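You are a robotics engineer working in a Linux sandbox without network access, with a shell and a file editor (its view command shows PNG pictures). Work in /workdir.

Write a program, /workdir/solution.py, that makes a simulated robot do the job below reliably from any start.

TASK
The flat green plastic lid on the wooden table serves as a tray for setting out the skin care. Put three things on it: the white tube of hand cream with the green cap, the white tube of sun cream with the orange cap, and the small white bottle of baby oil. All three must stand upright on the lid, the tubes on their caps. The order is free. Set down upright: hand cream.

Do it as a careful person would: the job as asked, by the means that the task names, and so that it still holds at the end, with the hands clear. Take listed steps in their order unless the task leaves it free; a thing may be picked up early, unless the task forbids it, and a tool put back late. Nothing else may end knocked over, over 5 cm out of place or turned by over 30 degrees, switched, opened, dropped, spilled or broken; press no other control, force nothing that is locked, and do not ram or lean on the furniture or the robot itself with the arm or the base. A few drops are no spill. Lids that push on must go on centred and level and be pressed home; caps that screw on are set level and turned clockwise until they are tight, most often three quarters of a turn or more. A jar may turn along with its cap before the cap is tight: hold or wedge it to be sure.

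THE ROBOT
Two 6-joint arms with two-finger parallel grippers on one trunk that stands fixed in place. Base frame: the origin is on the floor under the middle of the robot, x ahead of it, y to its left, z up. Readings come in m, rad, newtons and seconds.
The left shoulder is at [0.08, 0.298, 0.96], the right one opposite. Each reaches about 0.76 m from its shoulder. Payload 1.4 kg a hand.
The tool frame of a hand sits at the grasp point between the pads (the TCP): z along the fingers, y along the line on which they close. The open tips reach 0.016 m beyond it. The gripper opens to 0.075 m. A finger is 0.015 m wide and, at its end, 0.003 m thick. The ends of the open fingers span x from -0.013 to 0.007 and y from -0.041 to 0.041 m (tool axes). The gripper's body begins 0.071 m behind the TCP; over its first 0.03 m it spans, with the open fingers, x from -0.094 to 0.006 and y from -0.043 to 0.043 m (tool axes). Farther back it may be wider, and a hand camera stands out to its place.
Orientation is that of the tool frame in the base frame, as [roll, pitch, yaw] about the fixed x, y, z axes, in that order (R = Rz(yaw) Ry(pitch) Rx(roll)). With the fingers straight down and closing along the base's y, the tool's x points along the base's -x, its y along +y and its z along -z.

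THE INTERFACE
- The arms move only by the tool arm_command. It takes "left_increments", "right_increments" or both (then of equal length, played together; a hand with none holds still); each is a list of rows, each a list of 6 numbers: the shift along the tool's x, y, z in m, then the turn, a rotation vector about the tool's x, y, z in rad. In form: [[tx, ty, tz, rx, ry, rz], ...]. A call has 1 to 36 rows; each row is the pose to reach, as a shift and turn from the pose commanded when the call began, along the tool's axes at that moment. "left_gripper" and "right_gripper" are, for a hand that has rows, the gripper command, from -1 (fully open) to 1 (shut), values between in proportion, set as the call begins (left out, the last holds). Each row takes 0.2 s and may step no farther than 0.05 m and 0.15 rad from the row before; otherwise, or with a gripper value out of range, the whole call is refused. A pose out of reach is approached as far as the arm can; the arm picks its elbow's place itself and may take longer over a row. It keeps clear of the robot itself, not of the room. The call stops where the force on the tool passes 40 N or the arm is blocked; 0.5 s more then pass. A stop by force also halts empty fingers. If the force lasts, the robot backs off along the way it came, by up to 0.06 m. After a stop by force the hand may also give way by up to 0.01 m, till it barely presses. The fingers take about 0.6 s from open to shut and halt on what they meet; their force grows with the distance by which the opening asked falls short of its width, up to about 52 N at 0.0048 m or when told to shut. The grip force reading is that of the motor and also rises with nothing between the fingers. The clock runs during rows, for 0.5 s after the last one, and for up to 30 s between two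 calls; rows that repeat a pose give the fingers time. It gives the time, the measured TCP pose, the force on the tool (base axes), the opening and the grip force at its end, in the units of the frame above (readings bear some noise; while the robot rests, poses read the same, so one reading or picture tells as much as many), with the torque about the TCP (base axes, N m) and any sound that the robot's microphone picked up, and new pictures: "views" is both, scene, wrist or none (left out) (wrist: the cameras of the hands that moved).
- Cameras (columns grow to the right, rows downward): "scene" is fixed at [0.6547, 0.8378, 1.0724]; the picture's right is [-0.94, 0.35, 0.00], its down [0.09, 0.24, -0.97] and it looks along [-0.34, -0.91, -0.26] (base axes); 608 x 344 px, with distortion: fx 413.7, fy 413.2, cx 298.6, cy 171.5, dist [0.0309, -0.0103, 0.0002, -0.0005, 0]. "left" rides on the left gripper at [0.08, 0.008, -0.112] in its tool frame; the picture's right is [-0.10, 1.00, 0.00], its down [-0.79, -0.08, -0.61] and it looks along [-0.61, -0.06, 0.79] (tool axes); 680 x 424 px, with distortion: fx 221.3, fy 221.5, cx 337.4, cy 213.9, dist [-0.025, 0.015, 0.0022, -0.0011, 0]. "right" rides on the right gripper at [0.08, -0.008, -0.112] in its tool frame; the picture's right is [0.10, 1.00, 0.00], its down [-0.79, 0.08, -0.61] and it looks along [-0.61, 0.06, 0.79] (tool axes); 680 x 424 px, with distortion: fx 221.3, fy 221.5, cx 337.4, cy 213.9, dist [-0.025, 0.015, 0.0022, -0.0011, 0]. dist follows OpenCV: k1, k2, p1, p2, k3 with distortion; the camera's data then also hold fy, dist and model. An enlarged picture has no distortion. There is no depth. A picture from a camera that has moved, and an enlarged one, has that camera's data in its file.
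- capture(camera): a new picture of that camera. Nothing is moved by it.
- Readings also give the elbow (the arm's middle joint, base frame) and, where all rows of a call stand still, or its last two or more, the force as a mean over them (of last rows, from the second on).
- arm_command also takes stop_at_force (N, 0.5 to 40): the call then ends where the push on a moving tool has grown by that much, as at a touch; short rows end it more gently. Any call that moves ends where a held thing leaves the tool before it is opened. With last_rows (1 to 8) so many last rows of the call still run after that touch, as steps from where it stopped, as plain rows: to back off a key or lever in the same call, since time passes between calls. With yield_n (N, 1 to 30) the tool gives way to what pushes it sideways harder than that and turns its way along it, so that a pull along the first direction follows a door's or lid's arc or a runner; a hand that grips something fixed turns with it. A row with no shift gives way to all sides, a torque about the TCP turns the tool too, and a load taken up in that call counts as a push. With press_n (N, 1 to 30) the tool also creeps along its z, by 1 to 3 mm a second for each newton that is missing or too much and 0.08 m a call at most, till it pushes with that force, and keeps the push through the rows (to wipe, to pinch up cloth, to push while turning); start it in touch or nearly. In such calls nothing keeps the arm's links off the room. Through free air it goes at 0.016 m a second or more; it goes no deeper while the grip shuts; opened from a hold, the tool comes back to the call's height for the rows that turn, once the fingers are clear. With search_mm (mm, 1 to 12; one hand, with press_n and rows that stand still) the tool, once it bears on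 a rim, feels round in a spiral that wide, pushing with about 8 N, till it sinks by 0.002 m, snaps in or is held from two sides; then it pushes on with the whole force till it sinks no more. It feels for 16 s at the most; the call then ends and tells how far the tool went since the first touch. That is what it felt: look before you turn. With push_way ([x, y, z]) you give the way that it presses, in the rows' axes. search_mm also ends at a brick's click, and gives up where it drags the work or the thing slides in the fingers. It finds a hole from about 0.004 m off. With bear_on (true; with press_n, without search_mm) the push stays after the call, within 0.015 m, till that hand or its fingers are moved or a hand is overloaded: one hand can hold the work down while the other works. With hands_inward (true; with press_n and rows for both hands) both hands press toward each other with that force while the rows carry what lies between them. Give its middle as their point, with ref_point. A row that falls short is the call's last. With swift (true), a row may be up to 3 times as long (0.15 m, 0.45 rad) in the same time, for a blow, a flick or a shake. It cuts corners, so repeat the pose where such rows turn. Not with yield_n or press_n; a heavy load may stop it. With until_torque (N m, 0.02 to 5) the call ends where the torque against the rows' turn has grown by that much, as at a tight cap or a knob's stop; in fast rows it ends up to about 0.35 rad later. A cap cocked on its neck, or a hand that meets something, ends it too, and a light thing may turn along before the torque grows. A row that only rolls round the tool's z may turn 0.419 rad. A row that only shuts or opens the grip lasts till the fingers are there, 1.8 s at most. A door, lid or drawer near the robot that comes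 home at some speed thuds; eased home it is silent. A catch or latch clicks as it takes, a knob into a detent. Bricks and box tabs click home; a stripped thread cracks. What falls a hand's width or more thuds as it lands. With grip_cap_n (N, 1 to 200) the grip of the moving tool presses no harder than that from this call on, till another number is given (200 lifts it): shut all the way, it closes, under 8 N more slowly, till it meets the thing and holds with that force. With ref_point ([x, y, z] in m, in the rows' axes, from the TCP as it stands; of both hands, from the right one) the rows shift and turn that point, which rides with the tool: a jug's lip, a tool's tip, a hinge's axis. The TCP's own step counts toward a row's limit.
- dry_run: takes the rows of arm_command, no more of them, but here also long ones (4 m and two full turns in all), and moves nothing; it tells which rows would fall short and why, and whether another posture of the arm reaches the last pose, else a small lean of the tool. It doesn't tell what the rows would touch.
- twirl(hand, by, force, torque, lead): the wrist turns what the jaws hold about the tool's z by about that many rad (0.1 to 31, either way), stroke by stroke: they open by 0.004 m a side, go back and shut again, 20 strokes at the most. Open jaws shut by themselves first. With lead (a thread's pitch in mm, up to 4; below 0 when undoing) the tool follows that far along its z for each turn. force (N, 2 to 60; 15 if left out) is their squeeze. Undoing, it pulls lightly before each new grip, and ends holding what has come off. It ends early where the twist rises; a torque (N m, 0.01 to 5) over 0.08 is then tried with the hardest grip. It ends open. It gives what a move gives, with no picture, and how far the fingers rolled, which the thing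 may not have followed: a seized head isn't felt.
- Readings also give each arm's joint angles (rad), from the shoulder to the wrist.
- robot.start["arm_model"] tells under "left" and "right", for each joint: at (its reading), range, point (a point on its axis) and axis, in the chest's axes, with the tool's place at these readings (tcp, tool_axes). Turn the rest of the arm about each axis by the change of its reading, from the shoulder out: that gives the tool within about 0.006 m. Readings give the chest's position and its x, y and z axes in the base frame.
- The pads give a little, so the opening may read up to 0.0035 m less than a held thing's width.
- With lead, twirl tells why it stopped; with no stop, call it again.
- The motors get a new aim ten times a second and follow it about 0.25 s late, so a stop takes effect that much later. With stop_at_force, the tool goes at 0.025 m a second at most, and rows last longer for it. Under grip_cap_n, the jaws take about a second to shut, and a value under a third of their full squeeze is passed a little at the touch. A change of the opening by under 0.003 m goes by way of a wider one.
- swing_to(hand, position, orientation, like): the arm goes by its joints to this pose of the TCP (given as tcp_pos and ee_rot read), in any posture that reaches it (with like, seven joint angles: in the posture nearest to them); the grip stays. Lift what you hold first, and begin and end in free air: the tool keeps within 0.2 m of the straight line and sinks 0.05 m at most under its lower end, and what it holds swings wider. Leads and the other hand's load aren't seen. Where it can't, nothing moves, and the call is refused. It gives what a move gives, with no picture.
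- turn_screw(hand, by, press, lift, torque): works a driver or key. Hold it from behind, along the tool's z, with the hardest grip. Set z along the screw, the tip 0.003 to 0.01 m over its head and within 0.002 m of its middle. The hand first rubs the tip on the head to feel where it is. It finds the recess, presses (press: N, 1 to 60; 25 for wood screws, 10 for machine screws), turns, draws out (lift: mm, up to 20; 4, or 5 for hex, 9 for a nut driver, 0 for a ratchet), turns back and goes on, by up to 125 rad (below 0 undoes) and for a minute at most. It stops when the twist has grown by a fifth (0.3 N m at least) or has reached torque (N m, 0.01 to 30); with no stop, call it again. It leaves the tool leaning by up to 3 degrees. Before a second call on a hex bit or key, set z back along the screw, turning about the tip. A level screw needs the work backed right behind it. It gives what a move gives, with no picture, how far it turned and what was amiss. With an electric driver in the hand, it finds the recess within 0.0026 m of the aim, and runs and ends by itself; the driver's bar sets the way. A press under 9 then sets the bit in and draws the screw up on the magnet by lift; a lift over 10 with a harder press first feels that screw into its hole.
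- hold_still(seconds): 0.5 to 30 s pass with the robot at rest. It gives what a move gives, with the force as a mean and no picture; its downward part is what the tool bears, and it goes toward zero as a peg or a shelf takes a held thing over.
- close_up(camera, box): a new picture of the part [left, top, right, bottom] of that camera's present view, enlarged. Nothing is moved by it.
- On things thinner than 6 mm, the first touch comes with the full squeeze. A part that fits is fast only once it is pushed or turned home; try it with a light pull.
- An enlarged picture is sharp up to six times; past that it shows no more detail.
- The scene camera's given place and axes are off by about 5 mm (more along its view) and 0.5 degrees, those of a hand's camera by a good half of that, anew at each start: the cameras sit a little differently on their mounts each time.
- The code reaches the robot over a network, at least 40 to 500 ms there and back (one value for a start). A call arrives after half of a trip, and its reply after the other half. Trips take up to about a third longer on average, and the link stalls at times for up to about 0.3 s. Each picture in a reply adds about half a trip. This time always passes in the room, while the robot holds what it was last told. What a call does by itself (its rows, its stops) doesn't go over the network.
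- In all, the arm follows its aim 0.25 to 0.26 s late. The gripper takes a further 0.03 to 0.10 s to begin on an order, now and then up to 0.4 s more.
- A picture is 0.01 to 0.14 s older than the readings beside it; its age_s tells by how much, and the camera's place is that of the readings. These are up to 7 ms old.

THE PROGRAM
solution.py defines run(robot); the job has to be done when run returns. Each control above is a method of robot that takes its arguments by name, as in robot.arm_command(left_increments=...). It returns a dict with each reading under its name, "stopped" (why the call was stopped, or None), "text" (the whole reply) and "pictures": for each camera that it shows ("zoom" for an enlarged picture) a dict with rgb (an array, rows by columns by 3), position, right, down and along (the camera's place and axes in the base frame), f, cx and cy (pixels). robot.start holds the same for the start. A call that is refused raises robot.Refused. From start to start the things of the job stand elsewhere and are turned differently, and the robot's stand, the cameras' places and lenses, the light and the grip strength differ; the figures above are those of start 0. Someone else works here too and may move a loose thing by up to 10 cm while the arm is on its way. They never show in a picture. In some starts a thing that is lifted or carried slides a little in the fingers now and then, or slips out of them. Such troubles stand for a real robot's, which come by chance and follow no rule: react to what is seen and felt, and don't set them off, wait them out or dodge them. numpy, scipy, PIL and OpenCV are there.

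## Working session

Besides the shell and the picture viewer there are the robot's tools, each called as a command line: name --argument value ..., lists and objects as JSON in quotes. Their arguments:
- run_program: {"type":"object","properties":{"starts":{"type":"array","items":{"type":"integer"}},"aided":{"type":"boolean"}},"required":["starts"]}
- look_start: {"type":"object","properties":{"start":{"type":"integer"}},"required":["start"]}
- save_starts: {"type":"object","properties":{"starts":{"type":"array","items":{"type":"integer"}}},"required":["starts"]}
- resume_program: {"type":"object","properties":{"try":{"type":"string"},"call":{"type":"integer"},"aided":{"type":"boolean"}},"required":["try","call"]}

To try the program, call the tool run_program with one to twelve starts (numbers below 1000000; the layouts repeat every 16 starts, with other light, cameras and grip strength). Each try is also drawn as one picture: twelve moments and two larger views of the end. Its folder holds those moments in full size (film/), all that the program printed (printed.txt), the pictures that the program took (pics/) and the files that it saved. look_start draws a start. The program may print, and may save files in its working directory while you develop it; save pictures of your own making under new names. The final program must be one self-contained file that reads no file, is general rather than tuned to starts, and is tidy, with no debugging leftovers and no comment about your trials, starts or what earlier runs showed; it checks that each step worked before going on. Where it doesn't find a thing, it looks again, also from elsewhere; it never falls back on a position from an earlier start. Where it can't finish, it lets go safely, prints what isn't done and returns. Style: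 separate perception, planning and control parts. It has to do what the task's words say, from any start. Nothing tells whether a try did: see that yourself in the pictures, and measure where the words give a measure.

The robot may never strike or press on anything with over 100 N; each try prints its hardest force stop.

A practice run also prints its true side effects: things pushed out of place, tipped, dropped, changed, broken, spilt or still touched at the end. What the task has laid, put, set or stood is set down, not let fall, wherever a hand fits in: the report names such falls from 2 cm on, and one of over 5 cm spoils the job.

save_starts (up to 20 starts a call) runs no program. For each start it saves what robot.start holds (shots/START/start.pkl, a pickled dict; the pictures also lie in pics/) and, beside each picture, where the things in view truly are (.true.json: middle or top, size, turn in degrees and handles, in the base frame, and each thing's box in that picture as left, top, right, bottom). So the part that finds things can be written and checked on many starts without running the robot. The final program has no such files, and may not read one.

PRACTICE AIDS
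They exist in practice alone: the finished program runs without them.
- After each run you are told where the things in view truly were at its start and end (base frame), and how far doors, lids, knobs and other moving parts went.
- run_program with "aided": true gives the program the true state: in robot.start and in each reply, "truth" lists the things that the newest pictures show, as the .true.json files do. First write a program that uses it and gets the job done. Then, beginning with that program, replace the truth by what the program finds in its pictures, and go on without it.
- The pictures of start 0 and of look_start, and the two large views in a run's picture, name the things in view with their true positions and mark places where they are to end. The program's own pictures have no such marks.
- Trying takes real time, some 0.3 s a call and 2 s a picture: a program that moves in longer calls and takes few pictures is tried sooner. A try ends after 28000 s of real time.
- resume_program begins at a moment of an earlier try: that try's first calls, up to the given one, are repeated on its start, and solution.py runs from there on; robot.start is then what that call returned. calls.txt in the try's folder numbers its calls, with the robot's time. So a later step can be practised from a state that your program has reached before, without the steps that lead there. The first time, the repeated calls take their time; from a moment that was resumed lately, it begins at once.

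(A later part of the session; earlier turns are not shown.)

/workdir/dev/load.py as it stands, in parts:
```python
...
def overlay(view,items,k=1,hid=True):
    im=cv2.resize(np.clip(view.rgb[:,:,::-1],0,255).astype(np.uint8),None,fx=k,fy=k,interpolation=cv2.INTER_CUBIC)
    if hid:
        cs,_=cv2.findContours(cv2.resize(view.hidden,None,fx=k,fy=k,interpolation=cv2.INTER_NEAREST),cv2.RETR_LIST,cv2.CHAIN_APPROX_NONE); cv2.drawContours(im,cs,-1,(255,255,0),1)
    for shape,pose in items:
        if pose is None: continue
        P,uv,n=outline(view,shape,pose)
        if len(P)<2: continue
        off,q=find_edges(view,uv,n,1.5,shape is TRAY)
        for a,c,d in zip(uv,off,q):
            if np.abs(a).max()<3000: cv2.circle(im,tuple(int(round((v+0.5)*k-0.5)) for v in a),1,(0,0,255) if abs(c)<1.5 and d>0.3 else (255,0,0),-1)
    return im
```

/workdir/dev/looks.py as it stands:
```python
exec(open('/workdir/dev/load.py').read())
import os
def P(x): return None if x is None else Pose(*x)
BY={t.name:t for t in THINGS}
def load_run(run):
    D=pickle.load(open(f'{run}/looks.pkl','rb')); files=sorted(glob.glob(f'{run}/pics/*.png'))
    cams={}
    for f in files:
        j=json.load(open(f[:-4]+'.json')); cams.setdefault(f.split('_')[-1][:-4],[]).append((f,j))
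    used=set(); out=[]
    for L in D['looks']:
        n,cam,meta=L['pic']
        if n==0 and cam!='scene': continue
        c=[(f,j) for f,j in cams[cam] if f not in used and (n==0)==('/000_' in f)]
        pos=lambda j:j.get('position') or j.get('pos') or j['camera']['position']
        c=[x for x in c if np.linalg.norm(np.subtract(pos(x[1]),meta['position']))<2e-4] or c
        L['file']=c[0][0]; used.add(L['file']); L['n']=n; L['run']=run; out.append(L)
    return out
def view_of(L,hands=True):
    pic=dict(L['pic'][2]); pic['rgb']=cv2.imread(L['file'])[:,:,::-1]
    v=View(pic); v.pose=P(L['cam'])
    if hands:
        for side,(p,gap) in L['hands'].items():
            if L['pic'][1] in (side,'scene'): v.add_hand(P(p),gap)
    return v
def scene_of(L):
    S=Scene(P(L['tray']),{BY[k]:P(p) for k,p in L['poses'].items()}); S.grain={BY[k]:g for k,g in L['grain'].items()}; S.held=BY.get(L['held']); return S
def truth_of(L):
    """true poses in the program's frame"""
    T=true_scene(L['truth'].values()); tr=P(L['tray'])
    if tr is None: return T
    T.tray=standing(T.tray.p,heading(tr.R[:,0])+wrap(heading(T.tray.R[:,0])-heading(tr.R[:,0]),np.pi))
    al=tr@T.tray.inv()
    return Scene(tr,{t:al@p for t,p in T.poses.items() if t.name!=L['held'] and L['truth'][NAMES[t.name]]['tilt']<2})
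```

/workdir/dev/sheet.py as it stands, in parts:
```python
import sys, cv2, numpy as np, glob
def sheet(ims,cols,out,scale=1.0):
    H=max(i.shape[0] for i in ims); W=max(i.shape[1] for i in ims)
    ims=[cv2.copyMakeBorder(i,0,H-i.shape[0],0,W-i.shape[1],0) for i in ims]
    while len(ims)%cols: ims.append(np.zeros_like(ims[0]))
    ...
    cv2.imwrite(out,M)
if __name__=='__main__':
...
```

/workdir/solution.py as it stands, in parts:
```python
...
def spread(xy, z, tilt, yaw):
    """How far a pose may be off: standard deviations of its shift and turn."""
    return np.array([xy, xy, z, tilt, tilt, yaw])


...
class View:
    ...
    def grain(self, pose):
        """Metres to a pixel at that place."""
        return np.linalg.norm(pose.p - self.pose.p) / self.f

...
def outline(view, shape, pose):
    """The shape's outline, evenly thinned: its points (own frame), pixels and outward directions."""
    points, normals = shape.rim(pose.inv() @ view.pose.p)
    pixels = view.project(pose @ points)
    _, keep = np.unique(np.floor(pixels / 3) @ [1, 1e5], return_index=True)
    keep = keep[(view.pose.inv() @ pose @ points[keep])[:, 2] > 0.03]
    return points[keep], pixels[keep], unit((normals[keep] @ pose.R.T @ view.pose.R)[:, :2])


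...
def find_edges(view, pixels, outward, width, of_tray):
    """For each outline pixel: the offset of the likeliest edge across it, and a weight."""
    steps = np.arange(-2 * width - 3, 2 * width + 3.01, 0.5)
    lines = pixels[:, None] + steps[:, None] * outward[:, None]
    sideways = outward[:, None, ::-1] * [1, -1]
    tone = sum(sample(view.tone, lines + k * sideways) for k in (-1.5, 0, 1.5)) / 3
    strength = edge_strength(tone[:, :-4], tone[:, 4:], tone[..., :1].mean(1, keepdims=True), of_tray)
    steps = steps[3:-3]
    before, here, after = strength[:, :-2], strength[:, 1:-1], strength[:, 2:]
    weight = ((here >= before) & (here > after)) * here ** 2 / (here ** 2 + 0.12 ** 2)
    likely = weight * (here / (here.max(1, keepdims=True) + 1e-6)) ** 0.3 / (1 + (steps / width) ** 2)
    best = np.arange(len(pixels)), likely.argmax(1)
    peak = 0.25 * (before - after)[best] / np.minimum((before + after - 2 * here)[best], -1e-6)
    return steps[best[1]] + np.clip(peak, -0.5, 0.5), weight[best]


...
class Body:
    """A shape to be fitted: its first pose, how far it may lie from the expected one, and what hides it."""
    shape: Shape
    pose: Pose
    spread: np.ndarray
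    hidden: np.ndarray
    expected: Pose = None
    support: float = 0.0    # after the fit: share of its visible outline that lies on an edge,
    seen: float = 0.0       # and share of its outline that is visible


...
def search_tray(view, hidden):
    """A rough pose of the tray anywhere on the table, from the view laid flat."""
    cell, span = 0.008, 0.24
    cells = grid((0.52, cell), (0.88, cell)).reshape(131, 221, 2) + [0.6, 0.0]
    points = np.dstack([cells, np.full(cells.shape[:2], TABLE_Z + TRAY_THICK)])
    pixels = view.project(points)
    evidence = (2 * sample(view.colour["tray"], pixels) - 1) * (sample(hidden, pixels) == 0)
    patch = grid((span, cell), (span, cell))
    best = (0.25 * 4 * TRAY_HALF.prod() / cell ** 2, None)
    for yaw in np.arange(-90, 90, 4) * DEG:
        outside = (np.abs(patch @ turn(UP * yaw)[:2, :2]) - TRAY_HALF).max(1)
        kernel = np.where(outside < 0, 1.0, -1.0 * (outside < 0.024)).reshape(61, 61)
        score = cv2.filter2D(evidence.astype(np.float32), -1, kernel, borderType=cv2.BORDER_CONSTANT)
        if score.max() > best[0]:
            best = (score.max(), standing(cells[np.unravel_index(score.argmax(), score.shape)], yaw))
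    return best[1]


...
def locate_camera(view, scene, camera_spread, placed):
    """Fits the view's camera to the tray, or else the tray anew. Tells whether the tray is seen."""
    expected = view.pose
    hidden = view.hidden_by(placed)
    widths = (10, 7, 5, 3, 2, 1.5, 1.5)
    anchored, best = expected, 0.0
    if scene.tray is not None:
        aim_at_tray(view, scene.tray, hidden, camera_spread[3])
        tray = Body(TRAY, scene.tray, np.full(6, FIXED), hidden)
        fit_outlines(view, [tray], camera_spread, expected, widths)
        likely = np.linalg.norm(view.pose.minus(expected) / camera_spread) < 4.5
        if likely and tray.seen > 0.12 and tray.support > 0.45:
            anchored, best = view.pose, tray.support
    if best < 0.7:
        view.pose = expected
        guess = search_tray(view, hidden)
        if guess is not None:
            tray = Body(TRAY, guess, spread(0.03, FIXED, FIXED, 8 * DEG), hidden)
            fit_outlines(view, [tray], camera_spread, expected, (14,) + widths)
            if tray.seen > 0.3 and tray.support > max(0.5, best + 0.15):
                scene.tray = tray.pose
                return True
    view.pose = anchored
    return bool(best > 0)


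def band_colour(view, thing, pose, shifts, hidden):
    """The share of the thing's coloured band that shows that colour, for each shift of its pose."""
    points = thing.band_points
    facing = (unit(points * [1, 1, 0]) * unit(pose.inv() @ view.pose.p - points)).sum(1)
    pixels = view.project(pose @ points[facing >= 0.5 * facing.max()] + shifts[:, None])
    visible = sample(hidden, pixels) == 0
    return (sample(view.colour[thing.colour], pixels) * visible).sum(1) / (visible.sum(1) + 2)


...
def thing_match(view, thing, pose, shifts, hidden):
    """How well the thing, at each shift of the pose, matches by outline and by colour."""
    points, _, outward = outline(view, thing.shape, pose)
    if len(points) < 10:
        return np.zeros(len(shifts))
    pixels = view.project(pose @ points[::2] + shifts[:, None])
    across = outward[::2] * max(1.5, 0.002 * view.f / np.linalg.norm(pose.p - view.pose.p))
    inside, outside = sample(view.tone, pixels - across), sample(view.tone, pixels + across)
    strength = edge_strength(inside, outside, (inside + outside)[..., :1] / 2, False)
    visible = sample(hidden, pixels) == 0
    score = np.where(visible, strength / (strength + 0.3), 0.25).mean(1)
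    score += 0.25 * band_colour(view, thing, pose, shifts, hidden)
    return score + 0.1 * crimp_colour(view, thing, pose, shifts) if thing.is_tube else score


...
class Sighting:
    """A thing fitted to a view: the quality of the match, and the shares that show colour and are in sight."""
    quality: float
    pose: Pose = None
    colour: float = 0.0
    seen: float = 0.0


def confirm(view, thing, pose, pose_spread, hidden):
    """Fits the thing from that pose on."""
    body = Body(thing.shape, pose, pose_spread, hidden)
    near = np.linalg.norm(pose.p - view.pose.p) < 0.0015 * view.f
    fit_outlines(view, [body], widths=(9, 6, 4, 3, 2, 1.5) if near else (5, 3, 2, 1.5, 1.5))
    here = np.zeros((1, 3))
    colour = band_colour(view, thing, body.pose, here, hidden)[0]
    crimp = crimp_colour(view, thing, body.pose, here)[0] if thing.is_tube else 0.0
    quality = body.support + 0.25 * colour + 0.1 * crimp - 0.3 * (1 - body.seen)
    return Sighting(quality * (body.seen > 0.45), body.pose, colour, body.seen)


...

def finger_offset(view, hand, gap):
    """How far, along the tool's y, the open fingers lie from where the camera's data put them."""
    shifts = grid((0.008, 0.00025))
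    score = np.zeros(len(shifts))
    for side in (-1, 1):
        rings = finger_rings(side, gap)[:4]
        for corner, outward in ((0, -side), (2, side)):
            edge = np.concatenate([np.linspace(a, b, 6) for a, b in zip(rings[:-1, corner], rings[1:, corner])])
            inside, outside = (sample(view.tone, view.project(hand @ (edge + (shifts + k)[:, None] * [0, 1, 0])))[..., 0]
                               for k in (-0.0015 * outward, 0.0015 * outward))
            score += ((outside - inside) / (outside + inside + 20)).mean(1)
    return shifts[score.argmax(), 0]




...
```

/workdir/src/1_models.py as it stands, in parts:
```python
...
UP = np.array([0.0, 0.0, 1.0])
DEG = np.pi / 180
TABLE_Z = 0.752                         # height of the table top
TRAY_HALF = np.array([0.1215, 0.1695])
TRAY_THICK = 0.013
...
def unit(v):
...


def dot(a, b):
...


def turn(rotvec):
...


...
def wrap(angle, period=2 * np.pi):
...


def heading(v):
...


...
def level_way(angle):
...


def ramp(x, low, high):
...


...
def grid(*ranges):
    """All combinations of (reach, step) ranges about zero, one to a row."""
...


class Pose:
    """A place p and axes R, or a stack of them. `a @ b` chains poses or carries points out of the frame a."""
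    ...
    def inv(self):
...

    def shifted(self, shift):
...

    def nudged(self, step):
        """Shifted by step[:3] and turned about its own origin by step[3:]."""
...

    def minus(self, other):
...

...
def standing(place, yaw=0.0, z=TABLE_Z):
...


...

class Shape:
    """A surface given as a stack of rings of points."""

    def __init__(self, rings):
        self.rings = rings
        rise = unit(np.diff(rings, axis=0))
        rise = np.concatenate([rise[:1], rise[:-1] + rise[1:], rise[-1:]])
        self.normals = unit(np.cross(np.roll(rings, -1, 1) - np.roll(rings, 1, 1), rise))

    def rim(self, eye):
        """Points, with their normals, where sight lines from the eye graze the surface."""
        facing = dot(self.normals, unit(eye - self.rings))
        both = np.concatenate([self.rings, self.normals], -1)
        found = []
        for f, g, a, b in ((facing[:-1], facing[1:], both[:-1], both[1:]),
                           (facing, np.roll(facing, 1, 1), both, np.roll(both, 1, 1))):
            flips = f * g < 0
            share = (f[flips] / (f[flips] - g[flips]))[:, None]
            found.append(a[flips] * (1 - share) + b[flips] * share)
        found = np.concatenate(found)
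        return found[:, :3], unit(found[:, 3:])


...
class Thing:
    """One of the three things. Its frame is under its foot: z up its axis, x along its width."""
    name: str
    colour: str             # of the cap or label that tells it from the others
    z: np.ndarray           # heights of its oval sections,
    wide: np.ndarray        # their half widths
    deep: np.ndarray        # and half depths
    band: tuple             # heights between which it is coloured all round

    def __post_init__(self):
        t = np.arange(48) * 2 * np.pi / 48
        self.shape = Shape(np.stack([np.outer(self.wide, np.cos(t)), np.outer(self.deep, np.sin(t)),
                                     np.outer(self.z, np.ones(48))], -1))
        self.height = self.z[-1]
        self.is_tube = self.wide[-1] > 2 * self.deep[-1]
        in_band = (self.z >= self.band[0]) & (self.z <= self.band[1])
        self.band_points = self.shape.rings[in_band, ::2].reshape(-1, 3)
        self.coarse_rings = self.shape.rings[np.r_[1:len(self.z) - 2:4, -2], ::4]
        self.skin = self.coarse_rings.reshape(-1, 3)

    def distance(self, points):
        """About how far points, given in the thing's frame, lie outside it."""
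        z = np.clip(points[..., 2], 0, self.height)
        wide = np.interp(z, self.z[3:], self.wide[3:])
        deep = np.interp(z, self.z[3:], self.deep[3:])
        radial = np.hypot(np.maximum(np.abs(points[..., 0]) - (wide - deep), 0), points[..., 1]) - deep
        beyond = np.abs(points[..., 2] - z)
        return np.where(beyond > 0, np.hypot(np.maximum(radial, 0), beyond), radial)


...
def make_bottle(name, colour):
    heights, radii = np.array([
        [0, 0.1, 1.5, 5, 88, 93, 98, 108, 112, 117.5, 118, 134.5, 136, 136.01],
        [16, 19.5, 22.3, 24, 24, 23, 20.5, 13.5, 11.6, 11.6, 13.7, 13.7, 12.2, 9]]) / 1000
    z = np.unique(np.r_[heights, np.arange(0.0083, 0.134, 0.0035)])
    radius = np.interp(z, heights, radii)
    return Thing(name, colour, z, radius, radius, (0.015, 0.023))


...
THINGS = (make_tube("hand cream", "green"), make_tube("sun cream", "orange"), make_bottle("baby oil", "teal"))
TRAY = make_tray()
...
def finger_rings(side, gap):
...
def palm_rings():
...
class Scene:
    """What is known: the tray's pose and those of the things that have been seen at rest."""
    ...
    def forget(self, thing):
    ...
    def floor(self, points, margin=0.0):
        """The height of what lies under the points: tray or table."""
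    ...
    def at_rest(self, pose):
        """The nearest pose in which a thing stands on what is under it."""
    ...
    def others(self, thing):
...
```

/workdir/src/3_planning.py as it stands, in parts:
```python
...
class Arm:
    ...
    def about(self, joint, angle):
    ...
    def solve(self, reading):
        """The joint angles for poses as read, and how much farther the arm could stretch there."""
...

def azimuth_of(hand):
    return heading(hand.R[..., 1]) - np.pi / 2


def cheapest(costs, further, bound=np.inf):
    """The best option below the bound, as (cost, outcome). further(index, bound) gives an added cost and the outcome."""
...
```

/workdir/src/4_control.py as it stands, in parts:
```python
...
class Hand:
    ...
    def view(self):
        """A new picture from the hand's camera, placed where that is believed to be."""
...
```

View /workdir/dev/z.png

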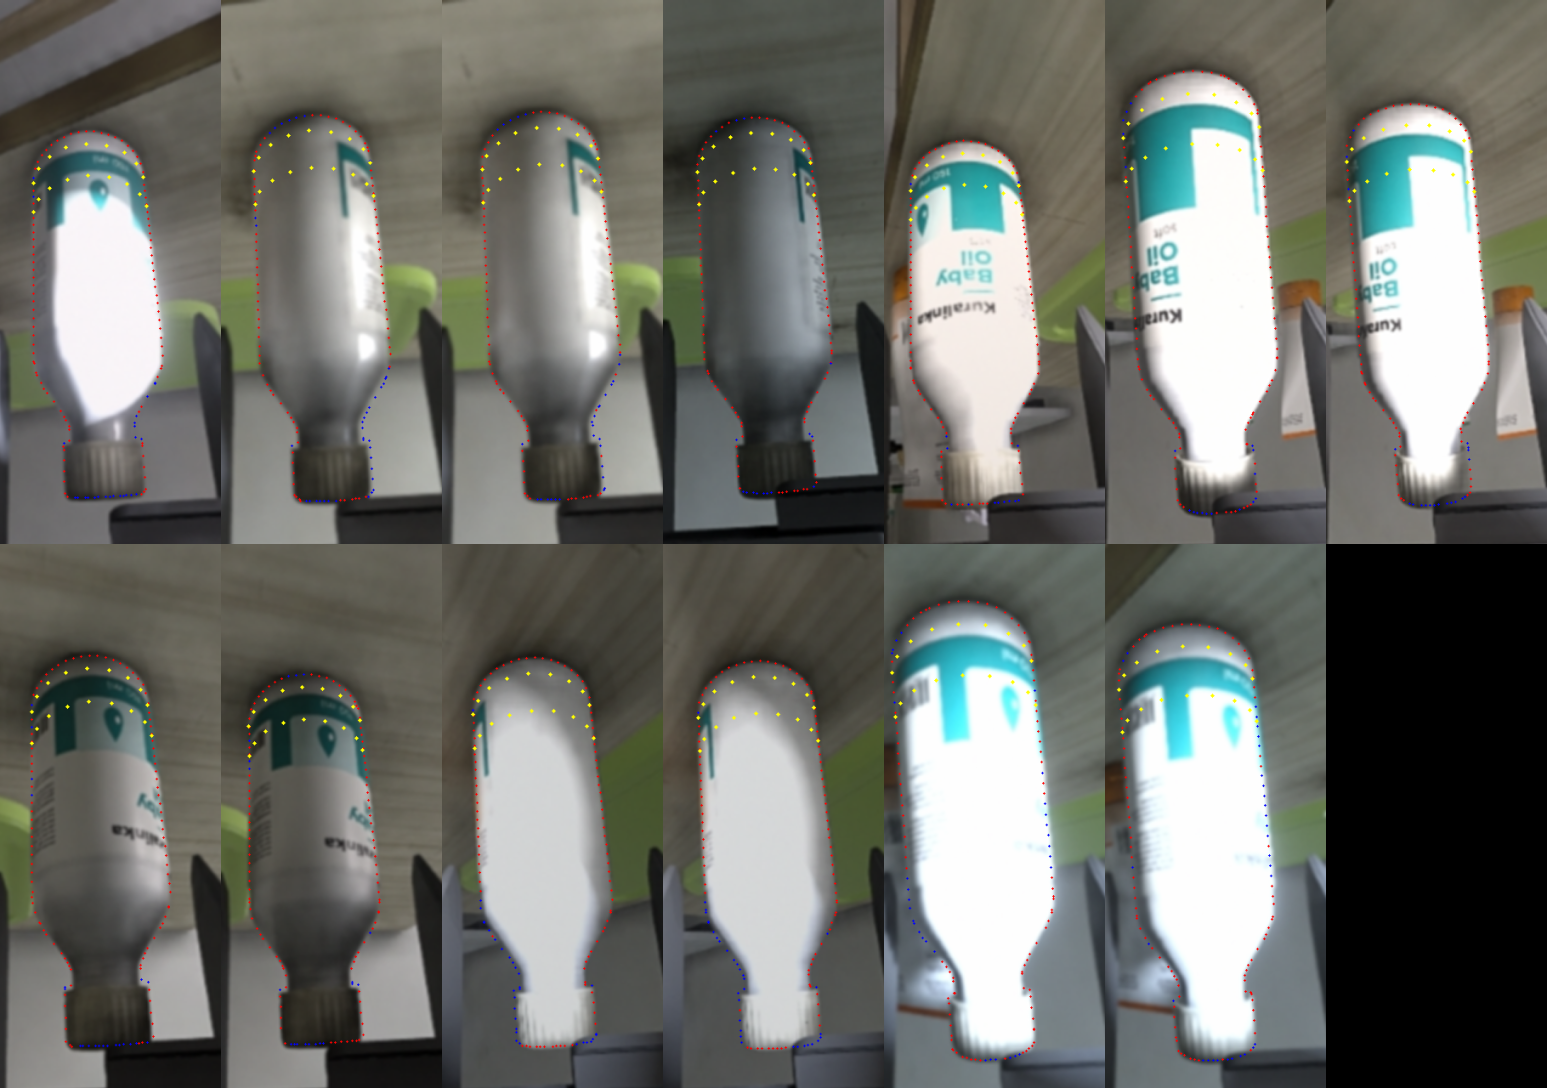

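```bash
cd /workdir && cp -r src dev/src_v1 && cat > src/2_perception.py <<'EOF'


# ======================================================================================
# Perception
# ======================================================================================

# Hue (degrees in the plane of log R/G and log B/G), its half width and the least saturation.
COLOURS = {"teal": (181, 19, 0.16), "green": (221, 20, 0.25), "tray": (254, 15, 0.2), "orange": (298, 24, 0.33)}
FIXED, FAR = 1e-5, 5.0
FAINT_EDGE = 0.12                                           # relative contrast
GONE, STILL_THERE, FOUND, SURE = 0.35, 0.5, 0.68, 0.85      # qualities of a match
FINE_GRAIN = 0.0015                                         # metres to a pixel in a near view
WORK_AREA = np.array([0.58, 0.05, TABLE_Z]), (0.3, 0.5)     # its middle and half sizes


def spread(xy, z, tilt, yaw):
    """How far a pose may be off: standard deviations of its shift and turn."""
    return np.array([xy, xy, z, tilt, tilt, yaw])


def sample(image, pixels):
    flat = pixels.reshape(len(pixels), -1, 2).astype(np.float32, copy=False)
    values = cv2.remap(image, flat, None, cv2.INTER_LINEAR, borderMode=cv2.BORDER_REPLICATE)
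    return values.reshape(pixels.shape[:-1] + image.shape[2:])


def edge_field(tone):
    """Narrow lines on the picture's edges, which hold cosine and sine of twice the direction across them."""
    right, down = (cv2.Sobel(tone, -1, k, 1 - k, scale=0.25) / (tone[..., :1] + 10) for k in (1, 0))
    field = cv2.merge([dot(right, right) - dot(down, down), 2 * dot(right, down)])
    power, across = np.linalg.norm(field, axis=-1), level_way(heading(field) / 2)[..., :2]
    pixels = np.dstack(np.indices(power.shape, np.float32)[::-1])
    crest = (power >= sample(power, pixels + across)) & (power >= sample(power, pixels - across))
    return 3 * cv2.GaussianBlur(field * (crest / (power + FAINT_EDGE ** 2))[..., None], (0, 0), 1.2)


class View:
    """An undistorted picture with its colour and edge maps; `pose` is the best guess of the camera's.

    A cover is a map of the level range beyond which each pixel hides what lies behind it.
    """

    def __init__(self, picture):
        rgb = np.ascontiguousarray(picture["rgb"])
        self.f, self.centre = picture["f"], np.array([picture["cx"], picture["cy"]])
        self.size = rgb.shape[1::-1]
        axes = np.c_[picture["right"], picture["down"], picture["along"]]
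        self.pose = Pose(picture["position"], Rotation.from_matrix(axes).as_matrix())
        lens = np.array([[self.f, 0, picture["cx"]], [0, picture.get("fy", self.f), picture["cy"]], [0, 0, 1]])
        ideal = lens.copy()
        ideal[1, 1] = self.f
        source = cv2.initUndistortRectifyMap(lens, np.array(picture.get("dist", np.zeros(5))), None, ideal,
                                             self.size, cv2.CV_32FC2)[0]
        rgb = cv2.remap(rgb, source, None, cv2.INTER_CUBIC, borderMode=cv2.BORDER_REPLICATE)
        self.cover = FAR * ((source > 2) & (source < np.array(self.size) - 3)).all(-1).astype(np.float32)
        self.cover[[0, -1]] = self.cover[:, [0, -1]] = 0

        self.rgb = cv2.GaussianBlur(rgb.astype(np.float32), (0, 0), 0.7)
        red, green, blue = cv2.split(self.rgb)
        self.tone = cv2.merge([(red + green + blue) / 3, 3 * (red - green), 3 * (blue - green)])
        self.edges = edge_field(self.tone)
        u, v = np.log((red + 10) / (green + 10)), np.log((blue + 10) / (green + 10))
        hue, saturation = np.arctan2(v, u) / DEG, np.hypot(u, v)
        self.colour = {name: (ramp(np.abs(wrap(hue - middle, 360)), half + 4, half - 4)
                              * ramp(saturation, 0.75 * least, 1.25 * least)).astype(np.float32)
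                       for name, (middle, half, least) in COLOURS.items()}

    def pixels_of(self, local):
        return self.centre + self.f * local[..., :2] / np.maximum(local[..., 2:], 0.005)

    def project(self, points):
        return self.pixels_of(self.pose.inv() @ points)

    def project_shifted(self, points, shifts):
        """The pixels of the points for each of the shifts."""
        return self.pixels_of((self.pose.inv() @ points).astype(np.float32) + (shifts @ self.pose.R).astype(np.float32)[:, None])

    def range_to(self, pose):
        return np.linalg.norm((pose.p - self.pose.p)[:2])

    def grain(self, pose):
        """Metres to a pixel at that place."""
        return np.linalg.norm(pose.p - self.pose.p) / self.f

    def with_body(self, cover, rings, beyond):
        """The cover with a body added that is given by rings of points."""
        mask = np.zeros(self.size[::-1], np.uint8)
        local = self.pose.inv() @ rings
        pixels, ahead = (np.clip(self.pixels_of(local), -4000, 4000) * 8).astype(np.int32), local[..., 2] > 0.005
        for i in range(len(rings) - 1):
            slab = pixels[i:i + 2][ahead[i:i + 2]]
            if len(slab) > 2:
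                cv2.fillConvexPoly(mask, cv2.convexHull(slab), 1, shift=3)
        return np.where(cv2.dilate(mask, np.ones((7, 7))), np.minimum(cover, np.float32(beyond)), cover)

    def add_hand(self, hand, gap):
        for rings, depth in ((finger_rings(-1, gap), 0.025), (finger_rings(1, gap), 0.025), (palm_rings(), -0.15)):
            self.cover = self.with_body(self.cover, hand @ rings, self.range_to(hand) + depth)

    def cover_with(self, placed):
        cover = self.cover
        for thing, pose in placed:
            cover = self.with_body(cover, pose @ thing.coarse_rings, self.range_to(pose) - 0.02)
        return cover


# ---- fitting outlines to edges

def outline(view, shape, pose):
    """The shape's outline, evenly thinned: its points (own frame), pixels and outward directions."""
    points, normals = shape.rim(pose.inv() @ view.pose.p)
    pixels = view.project(pose @ points)
    _, keep = np.unique(np.floor(pixels / 3) @ [1, 1e5], return_index=True)
    keep = keep[(view.pose.inv() @ pose @ points[keep])[:, 2] > 0.03]
    return points[keep], pixels[keep], unit((normals[keep] @ pose.R.T @ view.pose.R)[:, :2])


def find_edges(view, pixels, outward, width, of_tray):
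    """For each outline pixel: the offset of the likeliest edge across it, and a weight."""
    steps = np.arange(-2 * width - 3, 2 * width + 3.01, 0.5)
    lines = pixels[:, None] + steps[:, None] * outward[:, None]
    sideways = outward[:, None, ::-1] * [1, -1]
    tone = sum(sample(view.tone, lines + k * sideways) for k in (-1.5, 0, 1.5)) / 3
    change = (tone[:, 4:] - tone[:, :-4]) / (tone[:, 2:-2, :1] + 10)
    # The tray's edge counts only by its loss of green.
    strength = 0.8 * np.maximum(change[..., 1] + change[..., 2], 0) if of_tray else np.linalg.norm(change, axis=-1)
    steps = steps[3:-3]
    before, here, after = strength[:, :-2], strength[:, 1:-1], strength[:, 2:]
    weight = ((here >= before) & (here > after)) * here ** 2 / (here ** 2 + FAINT_EDGE ** 2)
    likely = weight * (here / (here.max(1, keepdims=True) + 1e-6)) ** 0.3 / (1 + (steps / width) ** 2)
    best = np.arange(len(pixels)), likely.argmax(1)
    peak = 0.25 * (before - after)[best] / np.minimum((before + after - 2 * here)[best], -1e-6)
    return steps[best[1]] + np.clip(peak, -0.5, 0.5), weight[best]


@dataclass
class Body:
    """A shape to be fitted: its first pose, how far it may lie from the expected one, and what hides it."""
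    shape: Shape
    pose: Pose
    spread: np.ndarray
    cover: np.ndarray
    expected: Pose = None
    support: float = 0.0    # after the fit: share of its visible outline that lies on an edge,
    seen: float = 0.0       # and share of its outline that is visible


def fit_outlines(view, bodies, widths, camera_spread=np.full(6, FIXED), expected=None):
    """Moves the bodies and the view's camera until the outlines lie on edges, sought within ever fewer pixels."""
    movers = [view] + bodies
    priors = [expected or view.pose] + [body.expected or body.pose for body in bodies]
    scale = np.concatenate([camera_spread] + [body.spread for body in bodies])
    for width in widths:
        rows, offsets, weights = [np.zeros((0, len(scale)))], [[]], [[]]
        for k, body in enumerate(bodies, 1):
            points, pixels, outward = outline(view, body.shape, body.pose)
            depth = FAR - 0.1 if body.shape is TRAY else view.range_to(body.pose)
            visible = sample(body.cover, pixels) > depth if len(points) else np.zeros(1, bool)
            body.support, body.seen = 0.0, visible.mean()
            if visible.sum() < 5:
                continue
            points, outward = body.pose @ points[visible], outward[visible]
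            offset, weight = find_edges(view, pixels[visible], outward, width, body.shape is TRAY)
            body.support = (weight * ramp(np.abs(offset), 2.5, 1.0)).mean()
            local = view.pose.inv() @ points
            pull = np.c_[outward, -dot(outward, local[:, :2]) / local[:, 2]] * view.f / local[:, 2:] @ view.pose.R.T
            row = np.zeros((len(points), len(scale)))
            row[:, :6] = -np.c_[pull, np.cross(points - view.pose.p, pull)]
            row[:, 6 * k:6 * k + 6] = np.c_[pull, np.cross(points - body.pose.p, pull)]
            rows.append(row), offsets.append(offset), weights.append(weight)
        rows, offsets, weights = np.vstack(rows) * scale, np.concatenate(offsets), np.concatenate(weights)
        drift = np.concatenate([mover.pose.minus(prior) for mover, prior in zip(movers, priors)]) / scale
        step = np.zeros(len(scale))
        for _ in range(4):
            robust = weights / (1 + ((offsets - rows @ step) / (0.7 * width)) ** 2) ** 2 / (1 + 0.5 * width) ** 2
            step = np.linalg.solve(rows.T @ (rows * robust[:, None]) + np.eye(len(scale)),
                                   rows.T @ (robust * offsets) - drift)
        for mover, nudge in zip(movers, (step * scale).reshape(-1, 6)):
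            mover.pose = mover.pose.nudged(nudge)


# ---- the tray

def search_tray(view, cover):
    """A rough pose of the tray anywhere on the table, from the view laid flat."""
    cell, span = 0.008, 0.24
    cells = grid((0.52, cell), (0.88, cell), (0, 1)).reshape(131, 221, 3) + WORK_AREA[0] + TRAY_THICK * UP
    pixels = view.project(cells)
    evidence = (2 * sample(view.colour["tray"], pixels) - 1) * (sample(cover, pixels) > FAR - 0.1)
    patch = grid((span, cell), (span, cell))
    best = (TRAY_HALF.prod() / cell ** 2, None)
    for yaw in np.arange(-90, 90, 4) * DEG:
        outside = (np.abs(patch @ turn(UP * yaw)[:2, :2]) - TRAY_HALF).max(1)
        kernel = np.where(outside < 0, 1.0, -1.0 * (outside < 0.024)).reshape(61, 61)
        score = cv2.filter2D(evidence.astype(np.float32), -1, kernel, borderType=cv2.BORDER_CONSTANT)
        if score.max() > best[0]:
            best = (score.max(), standing(cells[np.unravel_index(score.argmax(), score.shape)], yaw))
    return best[1]


def aim_at_tray(view, tray, cover, doubt):
    """Turns the view's camera, by up to thrice the doubt, till the tray's colour lies just inside its outline."""
    points, _, outward = outline(view, TRAY, tray)
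    if len(points) < 10:
        return
    turns = grid(*[(3 * doubt, step * DEG) for step in (0.75, 0.75, 2.0)])
    pixels, outward, green = view.pixels_of((view.pose.inv() @ tray @ points[::3]) @ turn(turns)), outward[::3], view.colour["tray"]
    step = sum(sample(green, pixels - k * outward) - sample(green, pixels + k * outward) for k in (2, 5)) / 2
    score = (step * (sample(cover, pixels) > FAR - 0.1)).mean(1) - 0.004 * dot(turns, turns) / doubt ** 2
    view.pose = view.pose @ Pose(R=turn(turns[score.argmax()]))


def locate_camera(view, scene, camera_spread):
    """Fits the view's camera to the tray, or else the tray anew. Tells whether the tray is seen."""
    expected, cover = view.pose, view.cover_with(scene.poses.items())
    widths = (10, 7, 5, 3, 2, 1.5, 1.5)
    anchored, best = expected, 0.0
    if scene.tray is not None:
        aim_at_tray(view, scene.tray, cover, camera_spread[3])
        tray = Body(TRAY, scene.tray, np.full(6, FIXED), cover)
        fit_outlines(view, [tray], widths, camera_spread, expected)
        if np.linalg.norm(view.pose.minus(expected) / camera_spread) < 4.5 and tray.seen > 0.12 and tray.support > 0.45:
            anchored, best = view.pose, tray.support
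    if best < 0.7:
        view.pose = expected
        guess = search_tray(view, cover)
        if guess is not None:
            tray = Body(TRAY, guess, spread(0.03, FIXED, FIXED, 8 * DEG), cover)
            fit_outlines(view, [tray], (14,) + widths, camera_spread, expected)
            if tray.seen > 0.3 and tray.support > max(0.5, best + 0.15):
                scene.tray = tray.pose
                return True
    view.pose = anchored
    return bool(best > 0)


# ---- the things

@dataclass
class Sighting:
    """A thing fitted to a view: the quality of the match, and the shares that show colour and are in sight."""
    quality: float
    pose: Pose = None
    colour: float = 0.0
    seen: float = 0.0


def best_of(sightings):
    return max(sightings, key=lambda sighting: sighting.quality, default=Sighting(0.0))


def band_colour(view, thing, pose, shifts, cover):
    """The share of the thing's coloured band that shows that colour, for each shift of its pose."""
    points = thing.band_points
    facing = dot(unit(points * [1, 1, 0]), unit(pose.inv() @ view.pose.p - points))
    pixels = view.project_shifted(pose @ points[np.argsort(-facing)[:len(points) // 3:3]], shifts)
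    visible = sample(cover, pixels) > view.range_to(pose)
    return (sample(view.colour[thing.colour], pixels) * visible).sum(1) / (visible.sum(1) + 1)


def rough_match(view, thing, pose, shifts, cover):
    """How well the thing, at each shift of the pose, matches by outline and by colour."""
    points, _, outward = outline(view, thing.shape, pose)
    if len(points) < 10:
        return np.zeros(len(shifts))
    few = slice(None, None, len(points) // 50 + 1)
    pixels = view.project_shifted(pose @ points[few], shifts)
    across = level_way(2 * heading(outward[few]))[:, :2].astype(np.float32)
    match = np.clip(np.einsum("spk,pk->sp", sample(view.edges, pixels), across), -0.2, 1)
    visible = sample(cover, pixels) > view.range_to(pose)
    return np.where(visible, match, 0.25).mean(1) + 0.25 * band_colour(view, thing, pose, shifts, cover)


def confirm(view, thing, pose, pose_spread, cover):
    """Fits the thing from that pose on."""
    body = Body(thing.shape, pose, pose_spread, cover)
    fit_outlines(view, [body], (3, 2, 2, 1.5, 1.5))
    colour = band_colour(view, thing, body.pose, np.zeros((1, 3)), cover)[0]
    quality = body.support + 0.25 * colour - 0.3 * (1 - body.seen)
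    return Sighting(quality * (body.seen > 0.45), body.pose, colour, body.seen)


def search_thing(view, scene, thing, cover, area, yaws, slack, lift=0.0):
    """Sightings of the thing's best matches in an area of the table, given by its middle and half sizes."""
    middle, half = area
    tile = min(half[0], 0.05)
    guesses = []
    for place in middle + grid((half[0] - tile, 2 * tile), (half[1] - tile, 2 * tile), (0, 1)):
        corners = view.project(place + grid((tile, tile), (tile, tile), (0, 1)) + 0.06 * UP)
        if (sample(cover, corners) < view.range_to(Pose(place)) - tile).all():
            continue
        step = np.clip(2.2 * view.grain(Pose(place)), 0.0018, 0.006)
        shifts = grid((tile, step), (tile, step), (lift, 1.5 * step))
        shifts[:, 2] += scene.floor(place + shifts) - TABLE_Z
        for yaw in yaws:
            pose = standing(place, yaw)
            score = rough_match(view, thing, pose, shifts, cover)
            guesses.append((score.max(), pose.shifted(shifts[score.argmax()])))
    guesses.sort(key=lambda guess: -guess[0])
    return [confirm(view, thing, pose, slack, cover) for score, pose in guesses[:3] if score > 0.3]


def find_thing(view, scene, thing, camera_spread):
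    """Looks for the thing where it was, and then round about. Gives the sightings for both."""
    known, cover = scene.poses.get(thing), view.cover_with(scene.others(thing))
    slack = spread(0.006, camera_spread[2], camera_spread[3], 12 * DEG if thing.is_tube else FIXED)
    yaws = np.arange(0, 180, 15) * DEG if thing.is_tube else [0.0]

    def refine(pose):
        found = search_thing(view, scene, thing, cover, (pose.p, (0.018, 0.018)), yaws, slack, camera_spread[2])
        kept = confirm(view, thing, pose, slack, cover)
        return kept if kept.quality + 0.02 > best_of(found).quality else best_of(found)

    there = Sighting(0.0) if known is None else refine(known)
    if there.quality > SURE - 0.1 * (not thing.is_tube):
        return there, Sighting(0.0)
    area = WORK_AREA if known is None else (known.p, (0.15, 0.15))
    found = search_thing(view, scene, thing, cover, area, yaws[::3], slack)
    elsewhere = best_of(sighting for sighting in found if sighting.colour > 0.3 or not thing.is_tube)
    return there, refine(scene.at_rest(elsewhere.pose)) if elsewhere.quality > STILL_THERE else Sighting(0.0)


def observe(view, scene, camera_spread):
    """Updates the scene from the view, and the view's pose from the scene. Gives what is seen."""
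    expected = view.pose
    tray_seen = locate_camera(view, scene, camera_spread)
    if scene.tray is None:
        return []
    sighted, bodies = Scene(scene.tray, scene.poses), {}
    for thing in THINGS:
        if thing is scene.held:
            continue
        known = scene.poses.get(thing)
        there, elsewhere = find_thing(view, sighted, thing, spread(0, 0.002, 0.6 * DEG, 0) if tray_seen else camera_spread)
        if elsewhere.quality > max(FOUND, there.quality + 0.08) and elsewhere.seen > (0.55 if known is None else 0.8):
            there = elsewhere
        elif there.quality < STILL_THERE:
            if there.seen > 0.8 and there.quality < GONE and view.grain(known) < FINE_GRAIN:
                scene.forget(thing)
            continue
        rest = sighted.poses[thing] = scene.at_rest(there.pose)
        stayed = known is not None and np.linalg.norm((rest.p - known.p)[:2]) < 0.02
        if stayed and there.seen < 0.7 and np.linalg.norm((rest.p - known.p)[:2]) > 0.008:
            continue    # too little of it is seen to overrule what is known
        if not stayed:
            scene.forget(thing)
        bodies[thing] = Body(thing.shape, there.pose, spread(0.005 if stayed else 0.02, FIXED, FIXED, 15 * DEG),
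                             view.cover_with(sighted.others(thing)), Pose(known.p, rest.R) if stayed else rest)
    if tray_seen:
        bodies[TRAY] = Body(TRAY, scene.tray, np.full(6, FIXED), view.cover_with(sighted.poses.items()))
    fit_outlines(view, list(bodies.values()), (3, 2, 2, 1.5), camera_spread, expected)
    for thing in bodies.keys() - {TRAY}:
        grain = view.grain(bodies[thing].pose) / max(bodies[thing].seen, 0.1) ** 2
        if grain < 2 * scene.grain.get(thing, np.inf):
            scene.poses[thing], scene.grain[thing] = scene.at_rest(bodies[thing].pose), grain
    return list(bodies)


def find_held(view, thing, hand, hold):
    """The thing in the hand. It may have slid or swung from where it was: with the hand at `hold` in its frame."""
    slack = spread(0.003, 0.004, 3 * DEG, 12 * DEG if thing.is_tube else FIXED)
    kept = confirm(view, thing, hand @ hold.inv(), slack, view.cover)
    shifts = grid((0.012, 0.003), (0.006, 0.0015), (0.021, 0.0015)) @ np.cross(hand.R[:, [1]].T, UP).repeat(3, 0) * 0
    return kept


def finger_offset(view, hand, gap):
    """How far, along the tool's y, the open fingers lie from where the camera's data put them."""
    shifts = grid((0.008, 0.00025)) * hand.R[:, 1]
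    score = np.zeros(len(shifts))
    for side in (-1, 1):
        rings = finger_rings(side, gap)[:4]
        for corner, outward in ((0, -side), (2, side)):
            edge = hand @ np.linspace(rings[:-1, corner], rings[1:, corner], 6).reshape(-1, 3)
            inside, outside = (sample(view.tone, view.project_shifted(edge + k * outward * hand.R[:, 1], shifts))[..., 0]
                               for k in (-0.0015, 0.0015))
            score += ((outside - inside) / (outside + inside + 20)).mean(1)
    return shifts[score.argmax()] @ hand.R[:, 1]
EOF
python3 - <<'EOF'
p='/workdir/src/2_perception.py'; s=open(p).read()
i=s.index("    shifts = grid((0.012, 0.003), (0.006, 0.0015), (0.021"); j=s.index("def finger_offset")
s=s[:i]+'''    shifts = grid((0.012, 0.003), (0.006, 0.0015), (0.021, 0.0015)) - [0, 0, 0.012]
    shifts = shifts @ turn(UP * azimuth_of(hand)).T
    guesses = []
    for swing, tip in grid((16 * DEG, 8 * DEG), (3 * DEG, 3 * DEG)) if kept.quality < SURE else []:
        pose = hand @ Pose(R=turn([0, swing, 0])) @ hold.inv()
        pose = Pose(hand.p, turn(tip * level_way(azimuth_of(hand)))) @ pose.shifted(-hand.p)
        score = rough_match(view, thing, pose, shifts, view.cover)
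        guesses.append((score.max(), pose.shifted(shifts[score.argmax()])))
    guesses.sort(key=lambda guess: -guess[0])
    found = best_of(confirm(view, thing, pose, slack, view.cover) for _, pose in guesses[:3])
    return kept if kept.quality + 0.02 > found.quality else found


'''+s[j:]
open(p,'w').write(s)
p='/workdir/src/3_planning.py'; s=open(p).read()
az='''def azimuth_of(hand):
    return heading(hand.R[..., 1]) - np.pi / 2


'''
s=s.replace(az,''); open(p,'w').write(s)
p='/workdir/src/1_models.py'; s=open(p).read()
s=s.replace("class Shape:",az+"class Shape:").rstrip()+"\n"
s=s.replace("# heights between which it is coloured all round","# heights between which it bears that colour")
s=s.replace("(0.015, 0.023))","(0.016, 0.024))")
open(p,'w').write(s)
p='/workdir/dev/load.py'; s=open(p).read()
s=s.replace("cv2.resize(view.hidden,","cv2.resize((view.cover<FAR).astype(np.uint8),")
open(p,'w').write(s)
EOF
cat > dev/bench.py <<'EOF'
# bench.py 'runs/009*' [mode]: replay observe() on logged looks; priors: truth perturbed (mode p), unknown (mode u), as logged (mode l)
exec(open('/workdir/dev/looks.py').read())
from multiprocessing import Pool
cv2.setNumThreads(1)
mode=sys.argv[2]
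def held_cover(v,L):
    if L['held'] and L['hold']:
        hand=P(L['hands'][L['pic'][1]][0]); th=BY[L['held']]
        v.cover=v.with_body(v.cover,hand@P(L['hold']).inv()@th.coarse_rings,0)
def true_cam(L,T):
    v=view_of(L); held_cover(v,L); e=v.pose
    aim_at_tray(v,T.tray,v.cover_with(T.poses.items()),L['spread'][3])
    B=[Body(TRAY,T.tray,np.full(6,FIXED),v.cover_with(T.poses.items()))]+[Body(t.shape,p,np.full(6,FIXED),v.cover_with(T.others(t))) for t,p in T.poses.items()]
    fit_outlines(v,B,(8,6,4,3,2,1.5),L['spread']*1.5,e)
    return v.pose,{t:b.seen for t,b in zip(T.poses,B[1:])}
def one(L):
    if L['tray'] is None: return []
    T=truth_of(L); cam,seen=true_cam(L,T); rng=np.random.default_rng(L['n'])
    v=view_of(L); held_cover(v,L); S=scene_of(L); S.grain={}
    if mode=='p':
        for t,p in T.poses.items(): S.poses[t]=standing(p.p+np.r_[rng.normal(0,.005,2),0],heading(p.R[:,0])+rng.normal(0,.25)*t.is_tube,p.p[2])
    if mode=='u': S.poses={}
    if mode=='m':
        t=min(T.poses,key=lambda t:v.grain(T.poses[t])); S.poses.update(T.poses); a=rng.uniform(0,6.3); S.poses[t]=T.poses[t].shifted(level_way(a)*rng.uniform(.03,.1)); S.poses[t]=S.at_rest(S.poses[t])
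    Q={}; old=find_thing
    def ft(view,scene,thing,*a):
        Q[thing]=old(view,scene,thing,*a); return Q[thing]
    globals()['find_thing']=ft
    t0=time.time(); got=observe(v,S,L['spread']); dt=time.time()-t0
    globals()['find_thing']=old
    out=[]
    for t,p in T.poses.items():
        r=dict(run=L['run'][5:],n=L['n'],name=t.name,range=np.linalg.norm(p.p-cam.p),seen=seen[t],got=t in got,kept=t in S.poses,dt=dt,q=(Q[t][0].quality,Q[t][1].quality,Q[t][1].colour))
        if t in got:
            d=(v.pose.inv()@S.poses[t]@[0,0,.085])-(cam.inv()@p@[0,0,.085]); r['err']=np.linalg.norm(d)*1000; r['lat']=d[0]*1000
            r['yaw']=wrap(heading(S.poses[t].R[:,0])-heading(p.R[:,0]),np.pi)/DEG*t.is_tube
        out.append(r)
    return out
if __name__=='__main__':
    Ls=[L for g in sys.argv[1].split(',') for run in sorted(glob.glob(g)) for L in load_run(run)]
    if mode=='u': Ls=[L for L in Ls if L['n']<8]
    if mode=='m': Ls=[L for L in Ls if L['n']>8 and not L['held']][::2]
    with Pool(2) as p: R=[r for rs in p.map(one,Ls,4) for r in rs]
    print('looks',len(Ls),'time',np.mean([r['dt'] for r in R]).round(2),max(r['dt'] for r in R))
    for name in ('cream','oil'):
        for lo,hi in ((0,.24),(.24,.36),(.36,2)):
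            X=[r for r in R if name in r['name'] and lo<=r['range']<hi and r['seen']>0.7]; G=[r for r in X if r['got']]
            if G: print(name,lo,hi,'n',len(X),'got',len(G),'err50/90/max',np.percentile([r['err'] for r in G],[50,90,100]),'yaw',np.percentile([abs(r['yaw']) for r in G],[50,90,100]),'q10/50',np.percentile([max(r['q'][:2])*100 for r in X],[0,10,50]))
    bad=[r for r in R if (r['got'] and (r['err']>(4.5 if r['range']<.24 else 12) or abs(r['yaw'])>(10 if r['range']<.24 else 30))) or (not r['got'] and r['seen']>0.85) or (not r['kept'] and mode=='p')]
    for r in bad[:25]: print(' ',r['run'],r['n'],r['name'],f"r{r['range']:.2f} seen{r['seen']:.2f} got{int(r['got'])}{int(r['kept'])} err{r.get('err',0):.0f} yaw{r.get('yaw',0):.0f} q",np.round(np.array(r['q'])*100))
    print('bad',len(bad))
EOF
timeout 550 python3 dev/bench.py 'runs/009*' p
```

```text
looks 209 time 0.56 1.7831299304962158
cream 0 0.24 n 45 got 44 err50/90/max [ 1.2  4.1 47. ] yaw [ 2.5 13.2 87.5] q10/50 [54.9 81.  91.4]
cream 0.24 0.36 n 75 got 73 err50/90/max [0.7 3.4 6.7] yaw [ 1.3 17.2 67.7] q10/50 [48.2 84.1 97.9]
cream 0.36 2 n 68 got 68 err50/90/max [ 2.2  9.8 34.1] yaw [ 2.1 14.2 49.4] q10/50 [ 65.1  93.1 103.6]
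oil 0 0.24 n 32 got 30 err50/90/max [0.9 3.4 7.9] yaw [0. 0. 0.] q10/50 [45.4 74.2 83.1]
oil 0.24 0.36 n 41 got 41 err50/90/max [1.  4.7 8.5] yaw [0. 0. 0.] q10/50 [71.3 80.4 87.3]
oil 0.36 2 n 39 got 39 err50/90/max [  1.7   9.1 111.7] yaw [0. 0. 0.] q10/50 [60.  68.3 80.5]
  009_start1 6 sun cream r0.62 seen0.59 got11 err4 yaw-34 q [84. 82. 92.]
  009_start1 13 hand cream r0.62 seen0.93 got11 err17 yaw1 q [103.   0.   0.]
  009_start1 53 hand cream r0.31 seen0.68 got11 err28 yaw-5 q [60. 68. 50.]
  009_start1 98 hand cream r0.23 seen0.91 got11 err3 yaw-10 q [103.   0.   0.]
  009_start1 106 hand cream r0.17 seen0.94 got11 err47 yaw9 q [83. 98. 72.]
  009_start1 112 sun cream r0.24 seen1.00 got11 err1 yaw-24 q [111.   0.   0.]
  009_start1 120 sun cream r0.28 seen0.97 got11 err1 yaw-32 q [108.   0.   0.]
  009_start2 6 sun cream r0.66 seen0.52 got11 err13 yaw-51 q [92.  0.  0.]
  009_start2 16 sun cream r0.22 seen1.00 got11 err5 yaw-0 q [81. 78. 92.]
  009_start2 18 sun cream r0.22 seen1.00 got11 err5 yaw-1 q [80. 77. 92.]
  009_start2 43 sun cream r0.18 seen0.94 got11 err2 yaw13 q [86.  0.  0.]
  009_start2 55 baby oil r0.23 seen0.75 got11 err6 yaw0 q [62. 62.  0.]
  009_start2 62 hand cream r0.24 seen1.00 got11 err4 yaw64 q [90.  0.  0.]
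  009_start2 77 sun cream r0.24 seen0.75 got11 err4 yaw52 q [65. 63. 82.]
  009_start3 34 sun cream r0.31 seen0.82 got11 err1 yaw-68 q [72. 73. 90.]
  009_start3 50 hand cream r0.23 seen0.91 got11 err0 yaw11 q [90.  0.  0.]
  009_start3 64 baby oil r0.24 seen1.00 got11 err8 yaw0 q [74. 76.  0.]
  009_start4 11 sun cream r0.28 seen1.00 got11 err1 yaw-32 q [97.  0.  0.]
  009_start4 34 hand cream r0.41 seen0.63 got11 err1 yaw57 q [98.  0.  0.]
  009_start4 36 hand cream r0.35 seen0.48 got11 err1 yaw60 q [102.   0.   0.]
  009_start5 3 hand cream r0.68 seen1.00 got11 err14 yaw6 q [120.   0.   0.]
  009_start5 18 hand cream r0.19 seen1.00 got11 err2 yaw21 q [94.  0.  0.]
  009_start5 56 hand cream r0.55 seen0.71 got11 err34 yaw-4 q [65.  0.  0.]
  009_start5 70 sun cream r0.23 seen0.90 got11 err2 yaw14 q [95.  0.  0.]
  009_start5 76 hand cream r0.36 seen0.68 got11 err1 yaw35 q [80. 81. 92.]
bad 40
```

```bash
cd /workdir && cat > dev/case.py <<'EOF'
# case.py mode run:n:name ...  draws truth (green) and estimate (red) crops
import sys
_a=sys.argv[1:]; sys.argv=['', '', _a[0]]; __name__='x'
exec(open('/workdir/dev/bench.py').read())
ims=[]; cache_={}
for c in _a[1:]:
    run,n,name=c.split(':'); run=glob.glob(f'runs/{run}')[0]
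    L=[L for L in cache_.setdefault(run,None) or load_run(run) if L['n']==int(n)][0]; th=[t for t in THINGS if t.name.startswith(name)][0]
    keep={}; oo=observe
    def ob(v,S,sp): r=oo(v,S,sp); keep.update(v=v,S=S); return r
    observe=ob; one(L); observe=oo
    v,S=keep['v'],keep['S']; T=truth_of(L); cam,_=true_cam(L,T); est=v.pose
    v.pose=cam; ut=outline(v,th.shape,T.poses[th])[1]; qt=confirm(v,th,T.poses[th],spread(.003,.002,.01,.05),v.cover_with(T.others(th))); v.pose=est
    ue=outline(v,th.shape,S.poses[th])[1] if th in S.poses else ut[:0]
    m=np.clip((ut.min(0)+ut.max(0))/2,0,v.size); h=max((ut.max(0)-ut.min(0)).max()*0.62,30); k=220/h
    A=np.array([[k,0,130-k*m[0]],[0,k,220-k*m[1]]]); im=cv2.warpAffine(np.clip(v.rgb[:,:,::-1],0,255).astype(np.uint8),A,(260,440),flags=cv2.INTER_CUBIC)
    for u,col in ((ut,(0,255,0)),(ue,(0,0,255))):
        for x in u@A[:,:2].T+A[:,2]: cv2.circle(im,(int(x[0]+.5),int(x[1]+.5)),1,col,-1)
    cv2.putText(im,f'{c[8:]} true q{qt.quality:.2f}',(3,14),0,0.45,(0,255,255),1); ims.append(im)
sheet(ims,6,'dev/z.png')
EOF
timeout 300 python3 dev/case.py p 009_start1:53:h 009_start1:106:h 009_start1:112:s 009_start1:120:s 009_start2:62:h 009_start2:77:s 009_start3:34:s 009_start3:64:b 009_start4:11:s 009_start5:18:h 009_start2:43:s 009_start1:13:h && echo ok
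```

```text
ok
```

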